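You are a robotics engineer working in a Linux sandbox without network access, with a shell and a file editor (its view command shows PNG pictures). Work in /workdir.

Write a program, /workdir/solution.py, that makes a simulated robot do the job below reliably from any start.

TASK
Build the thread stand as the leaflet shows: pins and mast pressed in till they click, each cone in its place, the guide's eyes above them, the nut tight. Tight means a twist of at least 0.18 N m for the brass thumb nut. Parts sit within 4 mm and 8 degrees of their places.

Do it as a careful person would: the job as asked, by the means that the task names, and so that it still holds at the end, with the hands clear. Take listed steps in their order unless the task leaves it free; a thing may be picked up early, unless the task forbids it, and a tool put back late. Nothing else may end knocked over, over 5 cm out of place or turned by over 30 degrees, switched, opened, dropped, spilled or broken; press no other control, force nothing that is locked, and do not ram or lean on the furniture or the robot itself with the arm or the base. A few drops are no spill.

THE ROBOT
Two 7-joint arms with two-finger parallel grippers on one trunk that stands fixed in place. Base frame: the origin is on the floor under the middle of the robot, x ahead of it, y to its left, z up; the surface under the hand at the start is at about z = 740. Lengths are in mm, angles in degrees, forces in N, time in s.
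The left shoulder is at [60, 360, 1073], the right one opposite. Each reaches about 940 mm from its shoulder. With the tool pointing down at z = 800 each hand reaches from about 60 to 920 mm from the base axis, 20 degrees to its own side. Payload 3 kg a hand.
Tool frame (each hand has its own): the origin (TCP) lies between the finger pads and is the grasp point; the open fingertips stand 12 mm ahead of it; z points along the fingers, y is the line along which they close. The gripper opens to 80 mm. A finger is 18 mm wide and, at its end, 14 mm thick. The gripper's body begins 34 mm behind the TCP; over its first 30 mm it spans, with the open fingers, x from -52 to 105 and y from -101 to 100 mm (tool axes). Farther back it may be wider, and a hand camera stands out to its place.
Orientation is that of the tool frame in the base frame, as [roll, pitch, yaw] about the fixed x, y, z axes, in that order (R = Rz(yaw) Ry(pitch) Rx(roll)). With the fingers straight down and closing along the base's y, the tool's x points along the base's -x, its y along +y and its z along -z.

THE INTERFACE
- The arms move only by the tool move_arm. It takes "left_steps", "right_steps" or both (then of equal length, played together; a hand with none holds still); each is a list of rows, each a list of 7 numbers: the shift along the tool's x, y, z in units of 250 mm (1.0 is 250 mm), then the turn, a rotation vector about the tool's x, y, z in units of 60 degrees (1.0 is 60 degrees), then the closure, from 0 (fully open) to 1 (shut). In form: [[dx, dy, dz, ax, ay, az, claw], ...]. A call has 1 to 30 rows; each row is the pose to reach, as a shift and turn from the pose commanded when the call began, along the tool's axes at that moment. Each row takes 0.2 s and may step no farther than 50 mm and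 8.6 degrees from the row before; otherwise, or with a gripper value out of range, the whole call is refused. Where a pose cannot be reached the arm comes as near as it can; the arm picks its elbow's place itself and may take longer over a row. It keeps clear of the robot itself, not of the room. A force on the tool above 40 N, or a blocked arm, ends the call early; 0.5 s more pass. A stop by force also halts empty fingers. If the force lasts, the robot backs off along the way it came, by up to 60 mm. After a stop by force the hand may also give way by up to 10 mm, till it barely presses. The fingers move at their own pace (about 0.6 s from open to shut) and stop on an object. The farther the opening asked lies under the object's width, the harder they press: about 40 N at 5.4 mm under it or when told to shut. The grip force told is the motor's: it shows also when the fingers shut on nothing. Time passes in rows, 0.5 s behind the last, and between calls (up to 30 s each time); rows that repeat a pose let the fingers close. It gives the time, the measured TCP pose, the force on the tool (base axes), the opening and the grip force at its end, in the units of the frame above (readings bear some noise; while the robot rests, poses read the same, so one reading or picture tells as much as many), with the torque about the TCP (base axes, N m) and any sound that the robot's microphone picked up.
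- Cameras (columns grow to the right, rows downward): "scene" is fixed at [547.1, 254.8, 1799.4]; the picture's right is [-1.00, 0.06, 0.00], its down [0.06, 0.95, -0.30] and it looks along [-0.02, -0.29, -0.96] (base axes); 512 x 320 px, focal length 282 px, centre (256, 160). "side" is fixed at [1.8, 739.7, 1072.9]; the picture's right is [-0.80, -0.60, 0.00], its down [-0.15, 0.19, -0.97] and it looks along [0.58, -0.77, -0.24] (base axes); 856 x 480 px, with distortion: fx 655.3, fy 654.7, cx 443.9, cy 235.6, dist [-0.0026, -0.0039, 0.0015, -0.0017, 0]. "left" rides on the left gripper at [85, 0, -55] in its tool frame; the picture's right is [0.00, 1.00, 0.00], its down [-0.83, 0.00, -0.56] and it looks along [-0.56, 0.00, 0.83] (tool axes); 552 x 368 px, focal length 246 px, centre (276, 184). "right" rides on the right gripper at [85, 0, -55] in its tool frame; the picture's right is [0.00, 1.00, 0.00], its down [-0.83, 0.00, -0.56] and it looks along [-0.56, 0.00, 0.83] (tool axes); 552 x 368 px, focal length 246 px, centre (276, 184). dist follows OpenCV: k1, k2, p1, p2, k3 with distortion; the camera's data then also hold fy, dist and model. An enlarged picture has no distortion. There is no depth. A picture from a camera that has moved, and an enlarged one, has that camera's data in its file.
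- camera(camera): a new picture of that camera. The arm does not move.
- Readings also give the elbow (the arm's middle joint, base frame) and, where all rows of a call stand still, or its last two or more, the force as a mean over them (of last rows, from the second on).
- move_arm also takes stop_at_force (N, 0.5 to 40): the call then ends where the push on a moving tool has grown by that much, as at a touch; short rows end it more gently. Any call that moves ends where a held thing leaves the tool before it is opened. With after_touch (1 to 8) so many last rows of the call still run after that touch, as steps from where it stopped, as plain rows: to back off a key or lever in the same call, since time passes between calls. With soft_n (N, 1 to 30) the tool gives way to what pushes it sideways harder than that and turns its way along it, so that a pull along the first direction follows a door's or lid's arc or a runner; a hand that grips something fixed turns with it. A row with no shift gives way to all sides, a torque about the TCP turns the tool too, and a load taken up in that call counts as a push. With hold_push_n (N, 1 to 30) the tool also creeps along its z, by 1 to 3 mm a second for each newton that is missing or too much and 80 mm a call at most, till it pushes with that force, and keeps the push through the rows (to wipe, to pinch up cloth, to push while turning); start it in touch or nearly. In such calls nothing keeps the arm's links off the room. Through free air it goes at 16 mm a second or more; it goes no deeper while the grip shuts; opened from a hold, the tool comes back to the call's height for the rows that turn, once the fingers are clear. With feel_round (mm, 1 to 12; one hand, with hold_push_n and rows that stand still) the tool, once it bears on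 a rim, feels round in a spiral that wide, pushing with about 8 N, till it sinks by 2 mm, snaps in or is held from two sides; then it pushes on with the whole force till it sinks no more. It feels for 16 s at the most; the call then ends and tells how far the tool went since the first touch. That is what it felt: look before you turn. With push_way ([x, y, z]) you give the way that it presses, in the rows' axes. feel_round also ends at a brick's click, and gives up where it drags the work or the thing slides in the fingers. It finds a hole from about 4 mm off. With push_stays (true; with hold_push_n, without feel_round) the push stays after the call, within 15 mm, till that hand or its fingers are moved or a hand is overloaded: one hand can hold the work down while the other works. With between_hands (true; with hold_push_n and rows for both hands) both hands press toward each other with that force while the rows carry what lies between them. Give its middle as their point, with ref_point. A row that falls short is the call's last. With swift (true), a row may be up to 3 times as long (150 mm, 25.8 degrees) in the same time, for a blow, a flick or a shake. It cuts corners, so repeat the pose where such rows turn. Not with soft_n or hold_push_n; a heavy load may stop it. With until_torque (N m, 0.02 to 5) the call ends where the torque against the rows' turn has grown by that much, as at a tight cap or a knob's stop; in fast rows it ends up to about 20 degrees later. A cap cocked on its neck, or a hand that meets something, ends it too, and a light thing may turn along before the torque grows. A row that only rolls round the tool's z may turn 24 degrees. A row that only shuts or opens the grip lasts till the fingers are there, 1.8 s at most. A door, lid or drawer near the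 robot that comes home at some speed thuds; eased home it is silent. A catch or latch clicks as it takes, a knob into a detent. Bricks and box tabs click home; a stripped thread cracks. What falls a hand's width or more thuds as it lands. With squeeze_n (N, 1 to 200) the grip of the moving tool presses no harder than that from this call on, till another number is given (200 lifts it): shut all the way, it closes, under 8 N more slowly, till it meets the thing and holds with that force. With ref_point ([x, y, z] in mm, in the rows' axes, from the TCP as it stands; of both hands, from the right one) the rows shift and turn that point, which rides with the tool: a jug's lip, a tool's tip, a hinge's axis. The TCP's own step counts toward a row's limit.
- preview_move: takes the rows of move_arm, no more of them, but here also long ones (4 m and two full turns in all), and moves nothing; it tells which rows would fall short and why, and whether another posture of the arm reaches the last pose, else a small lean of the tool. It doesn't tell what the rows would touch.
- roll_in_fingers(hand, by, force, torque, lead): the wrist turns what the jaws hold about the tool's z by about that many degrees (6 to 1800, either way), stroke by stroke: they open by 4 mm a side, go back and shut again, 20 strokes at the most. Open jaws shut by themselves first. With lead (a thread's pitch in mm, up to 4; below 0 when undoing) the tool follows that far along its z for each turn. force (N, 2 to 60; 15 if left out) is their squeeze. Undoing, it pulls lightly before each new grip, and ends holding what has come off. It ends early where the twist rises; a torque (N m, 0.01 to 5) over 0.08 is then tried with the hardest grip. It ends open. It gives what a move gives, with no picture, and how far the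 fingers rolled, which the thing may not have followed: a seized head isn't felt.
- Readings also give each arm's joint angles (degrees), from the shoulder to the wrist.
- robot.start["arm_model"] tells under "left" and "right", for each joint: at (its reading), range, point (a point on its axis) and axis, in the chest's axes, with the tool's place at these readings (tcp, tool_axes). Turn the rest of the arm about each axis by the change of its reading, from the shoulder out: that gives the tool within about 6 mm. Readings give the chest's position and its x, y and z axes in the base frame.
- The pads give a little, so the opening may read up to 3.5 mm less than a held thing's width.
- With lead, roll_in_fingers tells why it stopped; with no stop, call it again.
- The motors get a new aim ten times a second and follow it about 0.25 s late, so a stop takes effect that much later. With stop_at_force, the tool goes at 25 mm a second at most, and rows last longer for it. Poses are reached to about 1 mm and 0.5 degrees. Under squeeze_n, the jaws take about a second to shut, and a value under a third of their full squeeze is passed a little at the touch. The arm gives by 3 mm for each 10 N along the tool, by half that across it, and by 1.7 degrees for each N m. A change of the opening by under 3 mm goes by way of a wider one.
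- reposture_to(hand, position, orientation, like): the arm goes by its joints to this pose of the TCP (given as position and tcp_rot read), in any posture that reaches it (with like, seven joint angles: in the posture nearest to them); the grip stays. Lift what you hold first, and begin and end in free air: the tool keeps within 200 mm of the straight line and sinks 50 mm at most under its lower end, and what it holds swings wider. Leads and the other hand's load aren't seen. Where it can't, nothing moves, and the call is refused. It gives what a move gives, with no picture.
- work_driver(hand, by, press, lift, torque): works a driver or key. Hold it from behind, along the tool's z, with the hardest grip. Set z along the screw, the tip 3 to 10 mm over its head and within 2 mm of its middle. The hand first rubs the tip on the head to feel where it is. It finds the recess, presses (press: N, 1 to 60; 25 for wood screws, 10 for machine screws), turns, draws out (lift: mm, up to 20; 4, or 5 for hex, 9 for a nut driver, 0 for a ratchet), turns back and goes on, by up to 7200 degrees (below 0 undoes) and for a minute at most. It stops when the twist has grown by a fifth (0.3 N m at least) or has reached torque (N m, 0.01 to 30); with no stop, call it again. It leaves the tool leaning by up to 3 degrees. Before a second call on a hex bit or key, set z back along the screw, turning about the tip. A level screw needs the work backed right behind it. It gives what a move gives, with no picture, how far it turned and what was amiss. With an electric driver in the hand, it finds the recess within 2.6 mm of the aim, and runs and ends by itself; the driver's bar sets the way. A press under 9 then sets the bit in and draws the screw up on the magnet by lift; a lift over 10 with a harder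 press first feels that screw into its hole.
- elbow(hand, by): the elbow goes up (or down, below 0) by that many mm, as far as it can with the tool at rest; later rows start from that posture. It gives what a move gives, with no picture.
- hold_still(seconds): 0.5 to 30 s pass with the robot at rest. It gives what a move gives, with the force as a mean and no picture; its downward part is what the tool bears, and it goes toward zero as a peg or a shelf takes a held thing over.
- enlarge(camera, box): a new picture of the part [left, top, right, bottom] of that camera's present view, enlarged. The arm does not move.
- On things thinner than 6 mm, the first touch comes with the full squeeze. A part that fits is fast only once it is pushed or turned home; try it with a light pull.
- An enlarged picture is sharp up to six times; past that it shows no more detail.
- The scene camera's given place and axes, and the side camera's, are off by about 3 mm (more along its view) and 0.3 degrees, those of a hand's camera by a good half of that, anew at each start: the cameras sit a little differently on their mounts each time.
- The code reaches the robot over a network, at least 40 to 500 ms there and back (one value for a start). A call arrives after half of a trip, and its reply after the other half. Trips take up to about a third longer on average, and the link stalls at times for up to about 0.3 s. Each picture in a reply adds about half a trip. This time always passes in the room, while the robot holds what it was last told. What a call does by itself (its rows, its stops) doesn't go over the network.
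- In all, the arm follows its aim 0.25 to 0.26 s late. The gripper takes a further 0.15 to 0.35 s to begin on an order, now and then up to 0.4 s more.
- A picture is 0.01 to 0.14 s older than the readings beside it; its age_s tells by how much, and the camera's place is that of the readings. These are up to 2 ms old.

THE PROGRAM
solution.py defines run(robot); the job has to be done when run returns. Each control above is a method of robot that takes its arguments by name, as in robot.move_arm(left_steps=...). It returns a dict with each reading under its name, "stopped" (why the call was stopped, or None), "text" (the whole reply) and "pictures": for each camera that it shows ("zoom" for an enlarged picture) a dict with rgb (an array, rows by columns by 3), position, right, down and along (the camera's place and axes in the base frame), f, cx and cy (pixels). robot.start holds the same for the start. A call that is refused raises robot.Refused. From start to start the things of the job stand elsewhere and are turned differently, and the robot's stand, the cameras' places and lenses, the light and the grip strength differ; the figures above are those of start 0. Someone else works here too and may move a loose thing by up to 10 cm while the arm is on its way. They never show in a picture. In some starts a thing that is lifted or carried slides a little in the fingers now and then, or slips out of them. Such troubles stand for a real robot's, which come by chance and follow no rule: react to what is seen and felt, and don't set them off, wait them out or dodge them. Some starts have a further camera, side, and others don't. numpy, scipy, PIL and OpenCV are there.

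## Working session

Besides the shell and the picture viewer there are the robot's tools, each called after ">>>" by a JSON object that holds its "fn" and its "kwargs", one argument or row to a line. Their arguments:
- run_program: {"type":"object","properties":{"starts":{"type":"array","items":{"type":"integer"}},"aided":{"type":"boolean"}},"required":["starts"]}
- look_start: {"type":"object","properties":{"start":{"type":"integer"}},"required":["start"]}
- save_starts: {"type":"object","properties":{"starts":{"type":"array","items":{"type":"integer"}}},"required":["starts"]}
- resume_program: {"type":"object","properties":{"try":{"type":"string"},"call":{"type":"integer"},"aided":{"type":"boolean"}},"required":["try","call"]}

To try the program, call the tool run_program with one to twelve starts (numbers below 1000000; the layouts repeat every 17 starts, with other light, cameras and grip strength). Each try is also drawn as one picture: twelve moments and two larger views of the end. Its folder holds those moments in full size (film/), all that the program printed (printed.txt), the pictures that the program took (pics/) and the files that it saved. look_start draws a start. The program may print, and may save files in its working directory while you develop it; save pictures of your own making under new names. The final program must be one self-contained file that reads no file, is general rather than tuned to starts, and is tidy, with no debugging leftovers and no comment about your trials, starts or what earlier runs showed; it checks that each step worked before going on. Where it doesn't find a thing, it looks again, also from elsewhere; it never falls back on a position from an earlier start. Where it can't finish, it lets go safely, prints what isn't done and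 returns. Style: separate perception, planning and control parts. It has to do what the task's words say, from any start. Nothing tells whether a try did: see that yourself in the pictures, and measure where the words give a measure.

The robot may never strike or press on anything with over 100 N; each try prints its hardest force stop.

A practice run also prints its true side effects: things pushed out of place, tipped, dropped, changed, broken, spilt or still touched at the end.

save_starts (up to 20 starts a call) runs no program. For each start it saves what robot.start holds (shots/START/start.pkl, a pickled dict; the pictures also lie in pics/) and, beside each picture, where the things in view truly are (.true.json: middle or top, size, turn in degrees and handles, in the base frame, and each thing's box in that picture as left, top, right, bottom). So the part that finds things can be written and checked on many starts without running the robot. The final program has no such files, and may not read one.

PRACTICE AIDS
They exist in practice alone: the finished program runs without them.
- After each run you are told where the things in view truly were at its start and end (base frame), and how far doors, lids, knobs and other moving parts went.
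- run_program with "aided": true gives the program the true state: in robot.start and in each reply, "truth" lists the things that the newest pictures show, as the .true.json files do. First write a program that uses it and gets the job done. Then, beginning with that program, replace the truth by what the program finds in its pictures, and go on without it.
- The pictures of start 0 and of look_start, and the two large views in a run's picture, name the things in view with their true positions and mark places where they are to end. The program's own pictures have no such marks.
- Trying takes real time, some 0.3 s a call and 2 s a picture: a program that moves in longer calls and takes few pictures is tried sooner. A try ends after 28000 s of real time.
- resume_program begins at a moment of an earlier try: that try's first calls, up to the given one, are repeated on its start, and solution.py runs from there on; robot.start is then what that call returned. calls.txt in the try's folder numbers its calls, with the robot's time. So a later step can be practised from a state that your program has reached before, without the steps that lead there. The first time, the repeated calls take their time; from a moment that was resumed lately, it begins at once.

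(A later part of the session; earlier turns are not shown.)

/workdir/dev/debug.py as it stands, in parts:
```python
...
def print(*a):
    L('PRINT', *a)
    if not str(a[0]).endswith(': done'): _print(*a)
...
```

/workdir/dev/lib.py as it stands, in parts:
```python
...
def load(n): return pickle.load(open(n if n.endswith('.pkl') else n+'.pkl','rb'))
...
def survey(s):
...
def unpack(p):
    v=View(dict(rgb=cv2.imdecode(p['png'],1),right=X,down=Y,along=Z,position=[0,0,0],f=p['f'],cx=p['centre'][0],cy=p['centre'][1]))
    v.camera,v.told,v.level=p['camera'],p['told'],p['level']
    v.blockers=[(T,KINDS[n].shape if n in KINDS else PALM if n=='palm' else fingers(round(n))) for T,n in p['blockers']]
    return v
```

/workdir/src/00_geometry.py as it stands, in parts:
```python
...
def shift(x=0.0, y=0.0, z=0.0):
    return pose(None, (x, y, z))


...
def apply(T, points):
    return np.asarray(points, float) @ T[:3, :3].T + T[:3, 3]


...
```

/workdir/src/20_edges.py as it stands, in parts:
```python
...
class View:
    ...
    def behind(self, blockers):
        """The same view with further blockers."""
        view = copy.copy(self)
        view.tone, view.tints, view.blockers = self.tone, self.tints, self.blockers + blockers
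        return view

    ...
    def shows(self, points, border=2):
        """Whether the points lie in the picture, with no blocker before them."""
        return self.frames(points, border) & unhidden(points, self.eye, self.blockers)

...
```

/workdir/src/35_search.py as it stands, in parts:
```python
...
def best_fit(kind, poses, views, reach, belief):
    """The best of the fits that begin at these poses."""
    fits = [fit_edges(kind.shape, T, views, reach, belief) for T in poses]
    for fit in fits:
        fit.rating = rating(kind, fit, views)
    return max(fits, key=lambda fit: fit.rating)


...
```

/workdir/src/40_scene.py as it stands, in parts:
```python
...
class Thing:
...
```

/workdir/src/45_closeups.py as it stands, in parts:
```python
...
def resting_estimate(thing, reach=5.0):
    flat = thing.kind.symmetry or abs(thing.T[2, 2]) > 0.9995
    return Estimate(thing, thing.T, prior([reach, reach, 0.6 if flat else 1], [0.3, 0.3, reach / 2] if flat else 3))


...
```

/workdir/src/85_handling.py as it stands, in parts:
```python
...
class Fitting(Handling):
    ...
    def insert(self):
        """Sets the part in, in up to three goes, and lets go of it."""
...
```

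```bash
cd /workdir && export OMP_NUM_THREADS=1 OPENBLAS_NUM_THREADS=1; (timeout 900 python3 dev/dry.py -q 1 5 0 > /tmp/dry1.txt 2>&1 &) ; for d in runs/02[27]_start*; do echo == $d; grep -a -B2 "PRINT.*slipped" $d/log.txt | cut -c1-190; done; cat dev/lib.py | head -60; cat dev/sv2.py; ls dev
```

```text
== runs/022_start35
== runs/022_start36
== runs/022_start39
  c275 t621 l move 5 {'stop_at_force': 15} [549.0, -0.4, 934.1] F [1.0, -0.5, -1.0] op 53.0 ey 269  
  c276 t623 l move 11  [563.2, 149.0, 907.9] F [1.1, 0.4, 0.0] op 0.0 ey 303 stopped in row 6 (left hand): the held thing left the tool; the commanded pose is now the measured one 
PRINT the disc slipped out of the fingers
== runs/022_start44
  c199 t337 l move 3  [823.5, 388.0, 814.9] F [0.6, 0.5, -0.1] op 54.0 ey 391  
  c200 t339 l move 28  [792.9, 382.1, 881.7] F [0.4, -1.3, 0.3] op 0.0 ey 383 stopped in row 8 (left hand): the held thing left the tool; the commanded pose is now the measured one 
PRINT the disc slipped out of the fingers; trying again
--
  c420 t810 r move 3 {'stop_at_force': 12} [641.1, -107.9, 846.4] F [-0.7, 0.1, -0.5] op 41.2 ey -322  
  c421 t812 r move 3  [641.3, -107.3, 886.4] F [0.3, -0.1, -0.3] op 0.0 ey -325 stopped in row 3 (right hand): the held thing left the tool; the commanded pose is now the measured one 
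PRINT the red cone slipped out of the fingers; trying again
== runs/027_start34
  c133 t279 r move 3  [575.2, 149.9, 820.6] F [0.0, -0.3, 0.2] op 54.9 g27 ey -131  
  c134 t282 r move 15  [566.3, 126.6, 890.3] F [0.8, 0.5, 0.1] op 0.0 g21 ey -149 stopped in row 8 (right hand): the held thing left the tool; the commanded pose is now the measured one hear
PRINT the disc slipped out of the fingers; trying again
== runs/027_start37
  c80 t160 l move 3  [647.1, 370.2, 890.6] F [0.2, 0.2, -0.6] op 7.4 g28 ey 345  
  c81 t164 l move 20  [599.8, 206.1, 915.2] F [0.2, -0.7, 1.0] op 0.1 g20 ey 323 stopped in row 14 (left hand): the held thing left the tool; the commanded pose is now the measured one 
PRINT the pin slipped out of the fingers; trying again
== runs/027_start38
== runs/027_start40
import glob,pickle,json,sys,os,time
for _f in sorted(glob.glob('/workdir/src/*.py')):
    exec(compile(open(_f).read(),_f,'exec'))
def load(n): return pickle.load(open(n if n.endswith('.pkl') else n+'.pkl','rb'))
def draw(view,items,s=2,gamma=0.7):
    im=cv2.resize((255*(view.rgb/255.)**gamma).astype(np.uint8),None,fx=s,fy=s,interpolation=cv2.INTER_CUBIC)
    for shape,T in items:
        e=EdgeSearch(shape,T,view,3,T[:3,3])
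        if not e.count: continue
        for u,w in zip(view.project(e.points),e.support(max(1.2,.5*view.scale(T[:3,3])))):
            cv2.circle(im,(int((u[0]*s-.5)*16),int((u[1]*s-.5)*16)),14,(0,255,255) if w>0.35 else (255,0,0),-1,cv2.LINE_AA,4)
    return im
def show(ims,cols=2,out='/workdir/pics/t.png'):
    h=max(i.shape[0] for i in ims); w=max(i.shape[1] for i in ims)
    W=np.zeros((h*((len(ims)+cols-1)//cols),w*cols,3),np.uint8)
    for k,i in enumerate(ims): W[(k//cols)*h:(k//cols)*h+i.shape[0],(k%cols)*w:(k%cols)*w+i.shape[1]]=i
    cv2.imwrite(out,W[...,::-1])
np.set_printoptions(precision=2,suppress=True,linewidth=170)
CAL=load('/workdir/data/cal') if os.path.exists('/workdir/data/cal.pkl') else {}
@lru_cache(None)
def ccal(s,hand):
    V=[View(v['pic']) for v in load(f'/workdir/data/survey{s}')['views'] if v['hand']==hand]
    return Calibration(CAL[s][hand],shift(0,0,749-CAL[s][hand+'mat'][2,3]),np.median(np.concatenate([v.rgb[v.tints['green'],1] for v in V])))
def cview(p,hand,s): return View(p,ccal(s,hand))
def close(name,s=7):
    p=load(glob.glob(f'/workdir/runs/01[0-4]_start7/{name}.pkl')[0]); v=cview(p,p['hand'],s); v.p=p; return v
def truth_of(v,name): return [(o['centre'],o['yaw'],o['tilt']) for o in v.p['state'].get('truth',[]) if name in o['name']]
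def survey(s):
    d=load(f'/workdir/data/survey{s}'); V=[cview(v['pic'],v['hand'],s) for v in d['views']]
    T={}
    for src in [d['start']['truth']]+[v['truth'] for v in d['views']]:
        for o in src or []:
            if not any(o['name']==p['name'] and norm(np.array(o['centre'])-p['centre'])<12 for p in T.values()): T[len(T)]=o
    st=load(f'/workdir/shots/{s}/start')
    m0=find_mat([View(st['pictures'][k]) for k in ('scene','left','right')])
    mat=fit_edges(MAT,m0,V,25,prior([30,30,.1],[.01,.01,4]),finest=2.5).T
    return V,Floor(mat),list(T.values()),d
NAME={'base':'stand base','pin':'pin','disc':'disc','insert':'insert','red cone':'red','yellow cone':'yellow','blue cone':'blue','mast':'mast','guide':'guide','nut':'nut'}
def unpack(p):
    v=View(dict(rgb=cv2.imdecode(p['png'],1),right=X,down=Y,along=Z,position=[0,0,0],f=p['f'],cx=p['centre'][0],cy=p['centre'][1]))
    v.camera,v.told,v.level=p['camera'],p['told'],p['level']
    v.blockers=[(T,KINDS[n].shape if n in KINDS else PALM if n=='palm' else fingers(round(n))) for T,n in p['blockers']]
    return v
"""sv2.py RUN STOCK [scale]: show the views of a stock pickle"""
import sys; sys.path.insert(0,'/workdir/dev')
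from lib import *
d=load(f'/workdir/runs/{sys.argv[1]}/stock{sys.argv[2]}'); s=float(sys.argv[3]) if len(sys.argv)>3 else 1
V=[unpack(p) for p in d['views']]; print(len(V))
show([draw(v,[],s) for v in V],2 if s>.8 else 4)
armview.py
base0.py
basefit.py
basefit2.py
debug.py
dry.py
ed.py
expo.py
found.sh
fv.py
grid.py
gridcal.py
lib.py
map.py
meas.py
mk_scenes.py
mkscene.py
mosaic.py
small.py
stop.py
sv.py
sv2.py
t_cal.py
t_cal2.py
t_col.py
t_conf.py
t_elbow.py
t_ik.py
t_ik2.py
t_leaf.py
t_leaf2.py
t_leaf3.py
t_leaf4.py
t_mat.py
t_ov.py
t_plan.py
t_plan2.py
t_prof.py
t_refit.py
t_scene.py
t_search.py
tile.py
why.py
x_common.py
x_elbow.py
x_elbow2.py
x_nut.py
x_nut0.py
x_phys1.py
x_phys2.py
x_phys3.py
x_phys4.py
x_phys5.py
x_survey.py
```

```bash
cd /workdir && export OMP_NUM_THREADS=1 OPENBLAS_NUM_THREADS=1; python3 - <<'E'
import sys; sys.path.insert(0,'dev')
from lib import *
V,fl,T,d=survey(1)
for o in T: print({k:(np.round(v,1).tolist() if isinstance(v,(list,np.ndarray)) and not isinstance(v[0],(dict,list)) else v) for k,v in o.items() if k not in ('box',)})
E
```

```text
{'name': 'thread stand base', 'centre': [606.0, 78.0, 771.0], 'size': [250.0, 125.0, 44.0], 'yaw': 95.0, 'tilt': 0, 'foot_top_z': [749.0, 793.0]}
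{'name': 'grey cone disc', 'centre': [658.0, 436.0, 749.0], 'size': [56.0, 56.0, 8.0], 'yaw': -3.0, 'tilt': 10, 'foot_top_z': [740.0, 758.0]}
{'name': 'white cone insert', 'centre': [559.0, -113.0, 768.0], 'size': [31.0, 29.0, 38.0], 'yaw': -80.0, 'tilt': 0, 'foot_top_z': [749.0, 787.0]}
{'name': 'red thread cone', 'centre': [617.0, -400.0, 763.0], 'size': [56.0, 56.0, 102.0], 'yaw': -159.0, 'tilt': 96, 'foot_top_z': [723.0, 802.0]}
{'name': 'grey cone disc', 'centre': [533.0, 268.0, 753.0], 'size': [56.0, 56.0, 8.0], 'yaw': 29.0, 'tilt': 0, 'foot_top_z': [749.0, 757.0]}
{'name': 'white cone insert', 'centre': [455.0, -340.0, 753.0], 'size': [31.0, 29.0, 38.0], 'yaw': -165.0, 'tilt': 95, 'foot_top_z': [732.0, 774.0]}
{'name': 'yellow thread cone', 'centre': [578.0, -189.0, 800.0], 'size': [56.0, 56.0, 102.0], 'yaw': 138.0, 'tilt': 0, 'foot_top_z': [749.0, 851.0]}
{'name': 'grey cone disc', 'centre': [421.0, 477.0, 744.0], 'size': [56.0, 56.0, 8.0], 'yaw': 144.0, 'tilt': 0, 'foot_top_z': [740.0, 748.0]}
{'name': 'white cone insert', 'centre': [757.0, -206.0, 759.0], 'size': [31.0, 29.0, 38.0], 'yaw': 32.0, 'tilt': 0, 'foot_top_z': [740.0, 778.0]}
{'name': 'blue thread cone', 'centre': [374.0, -309.0, 800.0], 'size': [56.0, 56.0, 102.0], 'yaw': -120.0, 'tilt': 0, 'foot_top_z': [749.0, 851.0]}
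{'name': 'thread guide', 'centre': [384.0, -36.0, 754.0], 'size': [190.0, 83.0, 10.0], 'yaw': -118.0, 'tilt': 0, 'foot_top_z': [749.0, 759.0]}
{'name': 'steel spool pin', 'centre': [648.0, 360.0, 804.0], 'size': [8.0, 8.0, 100.0], 'yaw': -90.0, 'tilt': 0, 'foot_top_z': [754.0, 854.0]}
{'name': 'steel spool pin', 'centre': [648.0, 320.0, 804.0], 'size': [8.0, 8.0, 100.0], 'yaw': -90.0, 'tilt': 0, 'foot_top_z': [754.0, 854.0]}
{'name': 'steel spool pin', 'centre': [648.0, 280.0, 804.0], 'size': [8.0, 8.0, 100.0], 'yaw': -90.0, 'tilt': 0, 'foot_top_z': [754.0, 854.0]}
{'name': 'square mast', 'centre': [378.0, 244.0, 769.0], 'size': [12.0, 12.0, 282.0], 'yaw': 127.0, 'tilt': 90, 'foot_top_z': [763.0, 775.0]}
{'name': 'brass thumb nut', 'centre': [538.0, -317.0, 752.0], 'size': [28.0, 28.0, 14.0], 'yaw': 152.0, 'tilt': 48, 'foot_top_z': [733.0, 771.0]}
```

```bash
cd /workdir && export OMP_NUM_THREADS=1 OPENBLAS_NUM_THREADS=1; python3 dev/sv2.py 027_start37 007 0.8
```

```text
3
```

View /workdir/pics/t.png

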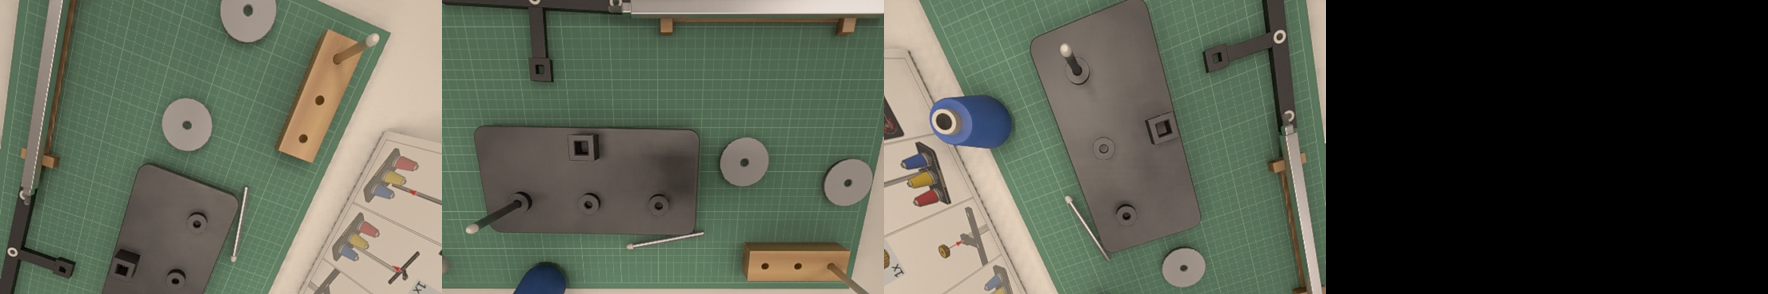

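```bash
cd /workdir && grep -ah "^f.* part pin" runs/02[27]_start*/log.txt | cut -c1-150 | head -24; grep -ah "^f.* part \(mast\|guide\|nut\)" runs/02[27]_start*/log.txt | cut -d' ' -f3-7 | sort | tr '\n' ';'; echo; grep -a "PLAN" runs/027_start38/log.txt | awk '{print $2,$NF}' | tr '\n' ';'; cat /tmp/dry1.txt; ls runs/027_start37/
```

```text
f002 part pin r 0.53 seen 0.74 at [647.42 281.07 753.73] d [0.38 0.21 0.  ] [0.  0.1 0. ] sd [0.5 0.8 0.7] tilt 0.2 ERR [-0.7  1.  -0.3] tilt 0
f006 part pin r 0.53 seen 0.74 at [647.28 320.59 753.79] d [ 0.17 -0.26 -0.  ] [0.  0.1 0. ] sd [0.5 0.8 0.7] tilt 0.2 ERR [ 0.1  0.5 -0.2] tilt 0
f010 part pin r 0.47 seen 0.74 at [647.5  360.66 753.85] d [ 0.29 -0.15 -0.01] [-0. -0. -0.] sd [0.8 0.5 0.7] tilt 0.2 ERR [-0.7  0.6 -0.2] tilt 0
f002 part pin r 0.51 seen 0.74 at [597.94 229.78 754.06] d [ 0.72 -0.06 -0.01] [0.  0.1 0. ] sd [0.6 0.8 0.7] tilt 0.3 ERR [-0.3 -0.3  0.1] tilt 0
f006 part pin r 0.49 seen 0.74 at [597.75 268.69 754.07] d [ 0.55 -1.15 -0.02] [0.  0.1 0. ] sd [0.6 0.8 0.7] tilt 0.3 ERR [-0.5 -0.4  0.1] tilt 0
f010 part pin r 0.55 seen 0.74 at [598.37 309.03 754.11] d [ 1.19 -0.81  0.01] [0. 0. 0.] sd [0.8 0.5 0.7] tilt 0.3 ERR [ 0.1 -0.   0.1] tilt 0
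f002 part pin r 0.56 seen 0.74 at [648.46 231.13 753.67] d [-0.06  0.49 -0.  ] [0.  0.1 0. ] sd [0.6 0.8 0.7] tilt 0.3 ERR [ 0.2  1.  -0.3] tilt 0
f006 part pin r 0.51 seen 0.74 at [648.36 270.68 753.74] d [-0.16  0.05 -0.  ] [0.  0.1 0. ] sd [0.5 0.8 0.7] tilt 0.2 ERR [ 0.2  0.6 -0.3] tilt 0
f010 part pin r 0.50 seen 0.74 at [648.85 311.31 753.8 ] d [ 0.2   0.72 -0.  ] [-0. -0. -0.] sd [0.8 0.5 0.7] tilt 0.3 ERR [ 0.6  1.2 -0.2] tilt 0
f002 part pin r 0.50 seen 0.74 at [747.57 330.51 753.83] d [0.4  0.26 0.  ] [0. 0. 0.] sd [0.5 0.9 0.7] tilt 0.2 ERR [-0.6  0.4 -0.2] tilt 0
f006 part pin r 0.48 seen 0.74 at [747.56 370.44 753.91] d [ 0.45  0.18 -0.  ] [0.  0.1 0. ] sd [0.5 0.8 0.7] tilt 0.2 ERR [-0.6  0.3 -0.1] tilt 0
f010 part pin r 0.55 seen 0.74 at [747.96 410.21 754.01] d [ 0.79 -0.01 -0.  ] [-0. -0. -0.] sd [0.8 0.5 0.7] tilt 0.3 ERR [-0.3  0.1  0. ] tilt 0
f002 part pin r 0.48 seen 0.74 at [648.67 180.37 754.  ] d [ 0.31 -0.22  0.  ] [-0.   0.1  0. ] sd [0.5 0.8 0.7] tilt 0.3 ERR [ 0.5  0.3 -0. ] tilt 0
f007 part pin r 0.51 seen 0.74 at [648.93 220.56 754.07] d [ 0.62 -0.04 -0.01] [-0. -0. -0.] sd [0.6 0.8 0.7] tilt 0.3 ERR [0.7 0.5 0.1] tilt 0
f011 part pin r 0.50 seen 0.74 at [648.79 260.54 754.16] d [ 0.6  -0.07 -0.  ] [0. 0. 0.] sd [0.8 0.5 0.7] tilt 0.3 ERR [0.5 0.4 0.2] tilt 0
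f002 part pin r 0.54 seen 0.74 at [648.96 331.21 753.82] d [0.2  0.17 0.  ] [0.  0.1 0. ] sd [0.5 0.8 0.7] tilt 0.3 ERR [ 0.7  1.1 -0.2] tilt 0
f006 part pin r 0.51 seen 0.74 at [648.97 370.72 753.9 ] d [ 0.2  -0.32 -0.01] [0.  0.1 0. ] sd [0.5 0.8 0.7] tilt 0.3 ERR [ 0.7  0.6 -0.1] tilt 0
f009 part pin r 0.53 seen 0.74 at [649.29 410.57 753.99] d [ 0.43 -0.46 -0.  ] [0. 0. 0.] sd [0.8 0.5 0.7] tilt 0.4 ERR [ 0.9  0.4 -0. ] tilt 0
f002 part pin r 0.53 seen 0.74 at [598.2  329.76 754.11] d [-0.11 -0.28 -0.  ] [-0.   0.1 -0. ] sd [0.5 0.8 0.7] tilt 0.3 ERR [-0.1 -0.2  0.1] tilt 0
f006 part pin r 0.55 seen 0.74 at [598.08 369.84 754.11] d [-0.27 -0.25 -0.01] [0.  0.1 0. ] sd [0.5 0.8 0.7] tilt 0.3 ERR [-0.1 -0.2  0.1] tilt 0
f010 part pin r 0.53 seen 0.74 at [598.67 409.91 754.13] d [ 0.15 -0.15 -0.01] [0. 0. 0.] sd [0.8 0.5 0.7] tilt 0.4 ERR [ 0.3 -1.1  0.1] tilt 0
f002 part pin r 0.56 seen 0.74 at [647.97 329.88 754.02] d [-0.09 -0.55 -0.01] [0.  0.1 0. ] sd [0.5 0.8 0.7] tilt 0.1 ERR [-0.1 -0.2  0. ] tilt 0
f006 part pin r 0.51 seen 0.74 at [647.91 370.3  754.04] d [-0.21 -0.11 -0.01] [0. 0. 0.] sd [0.5 0.8 0.7] tilt 0.1 ERR [-0.2  0.3  0. ] tilt 0
f010 part pin r 0.55 seen 0.74 at [648.25 409.88 754.05] d [ 0.05 -0.54 -0.01] [0. 0. 0.] sd [0.9 0.5 0.7] tilt 0.2 ERR [ 0.1 -0.2  0. ] tilt 0
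guide r 0.01 seen 1.00;guide r 0.60 seen 1.00;guide r 0.61 seen 1.00;guide r 0.64 seen 1.00;guide r 0.64 seen 1.00;guide r 0.67 seen 1.00;guide r 0.68 seen 1.00;guide r 0.71 seen 1.00;mast r 0.52 seen 0.38;mast r 0.52 seen 0.39;mast r 0.53 seen 0.38;mast r 0.60 seen 0.44;mast r 0.60 seen 0.86;mast r 0.61 seen 0.71;mast r 0.63 seen 0.88;nut r 0.51 seen 1.00;nut r 0.52 seen 1.00;nut r 0.53 seen 1.00;nut r 0.56 seen 1.00;nut r 0.56 seen 1.00;nut r 0.57 seen 1.00;nut r 0.57 seen 1.00;
pin 0s;pin 0s;pin 0s;disc 2s;disc 5s;disc 3s;insert 16s;insert 17s;insert 9s;red 4s;yellow 4s;blue 3s;mast 1s;guide 0s;nut 1s;== layout 1
 nut: r0.6 p0 s0 p72 l62/48@114 l26/30 l62/45@113 l20/30 363s cpu5
  PRINT the nut does not get tight; trying again
   t 1200 calls 569 pics 123 repostures 16 stray 11.3 wall 62
== layout 5
calls.txt
film
film.png
fits
log.txt
pics
printed.txt
solution.py
state0043.pkl
state0072.pkl
state0115.pkl
state0143.pkl
state0160.pkl
state0176.pkl
state0192.pkl
state0226.pkl
state0254.pkl
state0280.pkl
state0308.pkl
state0334.pkl
state0362.pkl
state0388.pkl
state0416.pkl
state0442.pkl
stock001.pkl
stock007.pkl
stock008.pkl
stock019.pkl
stock020.pkl
stock021.pkl
stock022.pkl
stock023.pkl
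stock024.pkl
stock025.pkl
stock026.pkl
stock027.pkl
stock028.pkl
stock029.pkl
```

```bash
cd /workdir && export OMP_NUM_THREADS=1 OPENBLAS_NUM_THREADS=1; cat dev/t_conf.py | head -30; cat dev/dry.py | head -90; python3 - <<'E'
import sys; sys.path.insert(0,'dev')
from lib import *
for run,st in (('027_start37','007'),('027_start37','001'),('027_start38','001'),('022_start44','001')):
    d=load(f'/workdir/runs/{run}/stock{st}'); V=[unpack(p) for p in d['views']]
    s=load(sorted(glob.glob(f'/workdir/runs/{run}/state*.pkl'))[0])
    B=[T for n,T,_,_ in s['things'] if n=='block'][0]
    for h in BLOCK_HOLES:
        th=Thing(KINDS['pin'],B@shift(*h)); vs=[v.behind([(B,BLOCK)]) for v in V]; vs=[v for v in vs if v.shows(apply(th.T,PIN.core)).mean()>.5][:3]
        f=best_fit(th.kind,[th.T],vs,3,resting_estimate(th,2).belief); print(run,st,len(vs),round(f.rating,2),end=' | ')
    print()
E
```

```text
import sys; sys.path.insert(0,'/workdir/dev')
from lib import *
run,state,stock=sys.argv[1:4]
s=load(f'/workdir/runs/{run}/state{state}'); d=load(f'/workdir/runs/{run}/stock{stock}')
sc=Scene(s['mat']); sc.things=[Thing(KINDS[n],T,r,b) for n,T,r,b in s['things']]
V=[unpack(p) for p in d['views']]
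for t in sc.things:
    if t.kind.rests and not t.built_in:
        vs=[v.behind(sc.blockers(but=[t])) for v in V]
        sh=[round(v.shows(apply(t.T,t.shape.core)).mean(),2) for v in vs]
        vs=[v for v,x in zip(vs,sh) if x>.5]
        if vs:
            f=best_fit(t.kind,[t.T],vs,3,resting_estimate(t,2.0).belief); print(t.kind.name,t.middle,round(t.rating,2),sh,round(f.rating,2),round(f.score,2),round(f.seen,2))
show([draw(v,[(t.shape,t.T) for t in sc.things if t.kind.rests and not t.built_in],1) for v in V],2)
"""kinematic dry run: python3 dev/dry.py [-v] [-s] N.."""
exec(open('/workdir/dev/lib.py').read())
import builtins
VERB='-v' in sys.argv; SURVEY='-s' in sys.argv
class Fake:
    class Refused(Exception): pass
    def __init__(s,n):
        s.start=load(f'/workdir/shots/{n}/start'); st=s.start; ch=pose(np.array(st['chest axes']).T,st['chest position'])
        s.arm={h:Arm(st['arm_model'][h],ch) for h in ('left','right')}; s.q={h:s.arm[h].rest.copy() for h in s.arm}; s.op={h:80. for h in s.arm}; s.t=0; s.calls=0; s.pics=0; s.worst=0; s.ey=999; s.rep=0
    def T(s,h): return s.arm[h].forward(s.q[h][None])[0][0]
    def reply(s,**k):
        s.calls+=1; r=dict(stopped=None,text='',time=s.t)
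        for h in s.arm:
            T=s.T(h); r.update({h+'_position':T[:3,3],h+'_tcp_rot':Rotation.from_matrix(T[:3,:3]).as_euler('xyz',degrees=True),h+'_joint angles':s.q[h],h+'_opening':s.op[h],h+'_force':[0,0,0],h+'_moment':[0,0,0]})
        r.update(k); return r
    def move_arm(s,**k):
        for h in s.arm:
            rows=k.get(h+'_steps')
            if not rows: continue
            T0=s.T(h); P=[T0@pose(Rotation.from_rotvec(np.array(r[3:6])*60,degrees=True).as_matrix(),np.array(r[:3])*250) for r in rows]
            for A,B in zip([T0]+P,P):
                d,a=gap(A,B); assert d<50 and a<8.6 and len(P)<=30,(d,a,len(P))
            Q=s.arm[h].follow(s.q[h],P+P[-1:],False); s.q[h]=Q[-1]; s.ey=min(s.ey,s.arm[h].balls(Q)[0][...,1].min()-68-JOB.scene.floor.mat[1,3]+650); s.t+=.2*len(P)+1
            B,RR=s.arm[h].balls(Q); W=B[...,1]-RR-JOB.scene.floor.mat[1,3]+650
            if W.min()<25:
                i,b=np.unravel_index(W.argmin(),W.shape); i=min(i,len(P)-1); f=sys._getframe(3)
                say(f'   wall {W.min():.0f} {h} ball {b} row {i}/{len(P)}',T0[:3,3].round(),P[i][:3,3].round(),P[-1][:3,3].round(),'q',Q[i].round(),f.f_code.co_name,f.f_back.f_code.co_name,f.f_back.f_back.f_back.f_code.co_name)
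            st=s.arm[h].strain(Q[:-1],np.array(P)).max()
            if st>1.6:
                S=s.arm[h].strain(Q[:-1],np.array(P)); i=S.argmax(); f=sys._getframe(3)
                say(f'   strain {st:.1f} {h} row {i}/{len(P)} last {S[-1]:.1f}',P[i][:3,3].round(),'q',Q[i].round(),f.f_code.co_name,f.f_back.f_code.co_name,f.f_back.f_back.f_code.co_name)
            c=rows[-1][6]; s.op[h]=80*(1-c) if c<.99 else JOB.handling.plan.grasp.width
            if VERB: say(f'  c{s.calls}',h[0],len(P),P[-1][:3,3],'q',s.q[h].round(0))
        return s.reply(heard='snap')
    def enlarge(s,camera,box):
        s.t+=.5; s.pics+=1; C=s.T(camera)@CAMERA; k=552/(box[2]-box[0])
        return s.reply(pictures={'zoom':dict(rgb=np.zeros((368,552,3),np.uint8),position=C[:3,3],right=C[:3,0],down=C[:3,1],along=C[:3,2],f=246*k,cx=(276-box[0])*k,cy=(184-box[1])*k)})
    def reposture_to(s,hand,like,position,orientation):
        A=s.arm[hand]; T0=s.T(hand); T=pose(Rotation.from_euler('xyz',orientation,degrees=True).as_matrix(),position); q=A.approach(np.array([like]),T[None],8,False)[0]
        e=gap(A.forward((q+s.q[hand])[None]/2)[0][0],between(T0,T,.5)); park=gap(T,T0)[0]<6 and abs(T[2,3]-1120)<2
        if not park: s.worst=max(s.worst,e[0])
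        if e[0]>15: say('   hop stray',np.round(e),hand,T[:3,3].round(),s.q[hand].round(),q.round())
        s.q[hand]=q; s.rep+=1; s.t+=1.5; return s.reply()
    def roll_in_fingers(s,**k): return s.reply(stopped='the twist at the wrist rose to the torque asked for')
    def hold_still(s,**k): return s.reply()
def say(*a): builtins.print(*a,flush=True)
def print(*a):
    if not str(a[0]).endswith('done'): say('  PRINT',*a)
NOTE=[]
def measure(estimates,views,scene):
    who=sys._getframe(1).f_code.co_name[-4:-3]
    for e in estimates:
        E=[EdgeSearch(e.thing.shape,e.T,v.behind(scene.blockers(but=[e.thing])),2,e.T[:3,3]) for v in views]; c=apply(e.T,e.thing.shape.middle)
        sep=angle_between(views[0].eye-c,views[1].eye-c) if len(views)>1 else 0
        NOTE.append(f"{who}{'/'.join(str(x.count) for x in E)}"+(f'@{sep:.0f}' if who=='l' and e is estimates[0] else ''))
        e.rating=.7; e.seen=.5
    return estimates
def _begin(self):
    mat,things,cl=load(f'/workdir/data/scene{N}'); crew=self.crew; crew.set_scene(mat)
    for hand in crew.hands: hand.move(at_height(hand.T,max(hand.T[2,3],1080)))
    for hand in crew.hands: crew.overview(hand)
    if SURVEY: self.take_stock=lambda *a,**k:None; self.search_everywhere(); raise SystemError
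    crew.scene.things=[Thing(KINDS[n],T,1,n=='base') for n,T in things]; crew.scene.clutter=cl; crew.scene.move_base(crew.scene.base.T)
Finder.begin=_begin
_init=Job.__init__
def _i(self,r):
    global JOB; _init(self,r); JOB=self
Job.__init__=_i
_adv=Job.advance
def _a(self,step,failed):
    NOTE.clear(); t0=time.time(); r=self.crew.body.robot; t1,c1=r.t,r.calls
    try: _adv(self,step,failed)
    finally:
        h=self.handling; p=h and h.plan
        if '-q' not in sys.argv or sys.exc_info()[0]: say(f' {step.title}:',p and f'{p.hand.name[0]}{p.cost:.1f} p{p.grasp.pitch} s{p.slide}'+(' detour' if type(h) is Handling else ''),' '.join(NOTE),f'{r.t-t1:.0f}s cpu{time.time()-t0:.0f}')
Job.advance=_a
_travel=Crew.travel
def _tr(self,hand,goal,**k):
    try:
        q0,T0=hand.joints,hand.T; _travel(self,hand,goal,**k); q,st=hand.arm.solve([goal]); s1=hand.arm.strain(hand.joints[None],goal[None])[0]
        if s1>1.05:
            say('   ended strained',round(s1,2),hand.name,'from',q0.round(),'at',hand.joints.round(),'solve',q[0].round(),st[0].round(2))
            pickle.dump(dict(N=N,hand=hand.name,q=q0,T=T0,goal=goal,points=self.room_for(hand).points,mat=self.scene.floor.mat,op=hand.opening,load=hand.load and (hand.load.thing.kind.name,hand.load.held)),open(f'/tmp/fail{N}.pkl','wb'))
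        return
    except Trouble as e:
        if not hasattr(e,'told'):
            e.told=1; o=self.other(hand); room=self.room_for(hand); free=self.room_for(hand,False)
            say('  FAIL',hand.name,k,hand.T[:3,3],hand.T[:3,2],'q',hand.joints.round(),'->',goal[:3,3],goal[:3,2],'q',hand.arm.solve([goal])[0][0].round(),'other',o.T[:3,3],'load',bool(hand.load),'op',hand.opening,hand.asked_opening)
            op=hand.opening if hand.load else max(hand.opening,hand.asked_opening)
            for nm,R in (('all',room),('free',free)):
027_start37 007 2 0.03 | 027_start37 007 2 0.03 | 027_start37 007 2 0.69 | 
027_start37 001 3 0.68 | 027_start37 001 3 0.65 | 027_start37 001 3 0.67 | 
027_start38 001 3 0.74 | 027_start38 001 3 0.72 | 027_start38 001 3 0.69 | 
022_start44 001 3 0.71 | 022_start44 001 3 0.6 | 022_start44 001 3 0.64 | 
```

```bash
cd /workdir && grep -ah "leant" runs/02*/log.txt | cut -c1-330 | head; cat dev/ed.py; cat /tmp/dry1.txt; cat dev/t_scene.py; sed -n 90,120p dev/dry.py
```

```text
  c352 t783 l move 6 {'stop_at_force': 6.0} [766.7, 19.1, 805.4] F [-0.5, -0.6, -0.2] op 62.6 g0 ey 238  the left forearm leant on something, up to 26 N
  c353 t785 l move 5 {'stop_at_force': 15} [765.8, 21.2, 837.3] F [0.7, -0.6, 0.1] op 62.6 g0 ey 245  the left forearm leant on something, up to 26 N
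def sub(f,a,b):
    f='/workdir/'+f; s=open(f).read(); assert s.count(a)==1,(f,a[:60],s.count(a)); open(f,'w').write(s.replace(a,b))
def block(f,start,end,new):
    f='/workdir/'+f; s=open(f).read(); i=s.index(start); j=s.index(end,i) if end else len(s); open(f,'w').write(s[:i]+new+s[j:])
== layout 1
 nut: r0.6 p0 s0 p72 l62/48@114 l26/30 l62/45@113 l20/30 363s cpu5
  PRINT the nut does not get tight; trying again
   t 1200 calls 569 pics 123 repostures 16 stray 11.3 wall 62
== layout 5
exec(open('/workdir/dev/lib.py').read())
import resource
from types import SimpleNamespace as NS
cv2.setNumThreads(1)
def report(sc,truth):
    out=[]
    for name in STOCK:
        kind=KINDS[name]; tr=[o for o in truth if NAME.get(name,'#') in o['name']]; o_=[]
        for f in sc.all(name):
            c=f.middle; o=min(tr,key=lambda o:norm(c-o['centre'])) if tr else None
            if o is None: o_.append(f'{f.rating:.2f}'+(f' h{heading(f.T[:3,0]):.0f}' if name=='leaflet' else ''))
            else:
                e=norm(c-o['centre']); te=abs(angle_between(f.T[:3,2],Z)-o['tilt'])
                if kind.symmetry==360: te=abs(wrap(heading(f.T[:3,0])-o['yaw']))
                if name=='mast' and f.T[1,2]>0: te=180
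                o_.append(f'{f.rating:.2f}'+(f' E{e:.0f}' if e>2 else '')+(f' T{te:.0f}' if te>3 else ''))
        out.append(name[:4]+' '+','.join(o_)+(' MISSING' if len(sc.all(name))<STOCK[name] else ''))
    return ' | '.join(out)
if __name__=='__main__':
  for s in map(int,sys.argv[1:]):
    V,floor,truth,d=survey(s); sc=Scene(floor.mat); t0=time.time(); del d
    Finder(NS(scene=sc)).take_stock(V); t1=time.time(); m=resource.getrusage(0).ru_maxrss//1024
    sc.find_clutter(V)
    print(s,len(V),f'{t1-t0:.0f}+{time.time()-t1:.0f}s {m}/{resource.getrusage(0).ru_maxrss//1024}MB',report(sc,truth),len(sc.clutter),flush=True)
            for nm,R in (('all',room),('free',free)):
                say('    ',nm,'route',round(route(hand.arm,hand.joints,hand.T,goal,R,op,hand.load).clearance,1),'hand',R.to_hand([hand.T,raised(hand.T,40),raised(hand.T,80),raised(goal,80),raised(goal,40),goal],op).round(),'arm',R.to_arm(hand.arm,np.array([hand.joints,hand.arm.solve([goal])[0][0]])).round())
            pickle.dump(dict(N=N,hand=hand.name,q=hand.joints,T=hand.T,goal=goal,points=room.points,mat=self.scene.floor.mat,op=op,load=hand.load and (hand.load.thing.kind.name,hand.load.held)),open(f'/tmp/fail{N}.pkl','wb'))
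        raise
Crew.travel=_tr
def _rec(self,trouble): raise SystemError
Finder.review=lambda *a,**k:None
Job.recover=_rec
for N in [int(a) for a in sys.argv[1:] if a[0]!='-']:
    r=Fake(N); say('== layout',N)
    try: run(r)
    except SystemError: pass
    say(f'   t {r.t:.0f} calls {r.calls} pics {r.pics} repostures {r.rep} stray {r.worst:.1f} wall {r.ey:.0f}')
```

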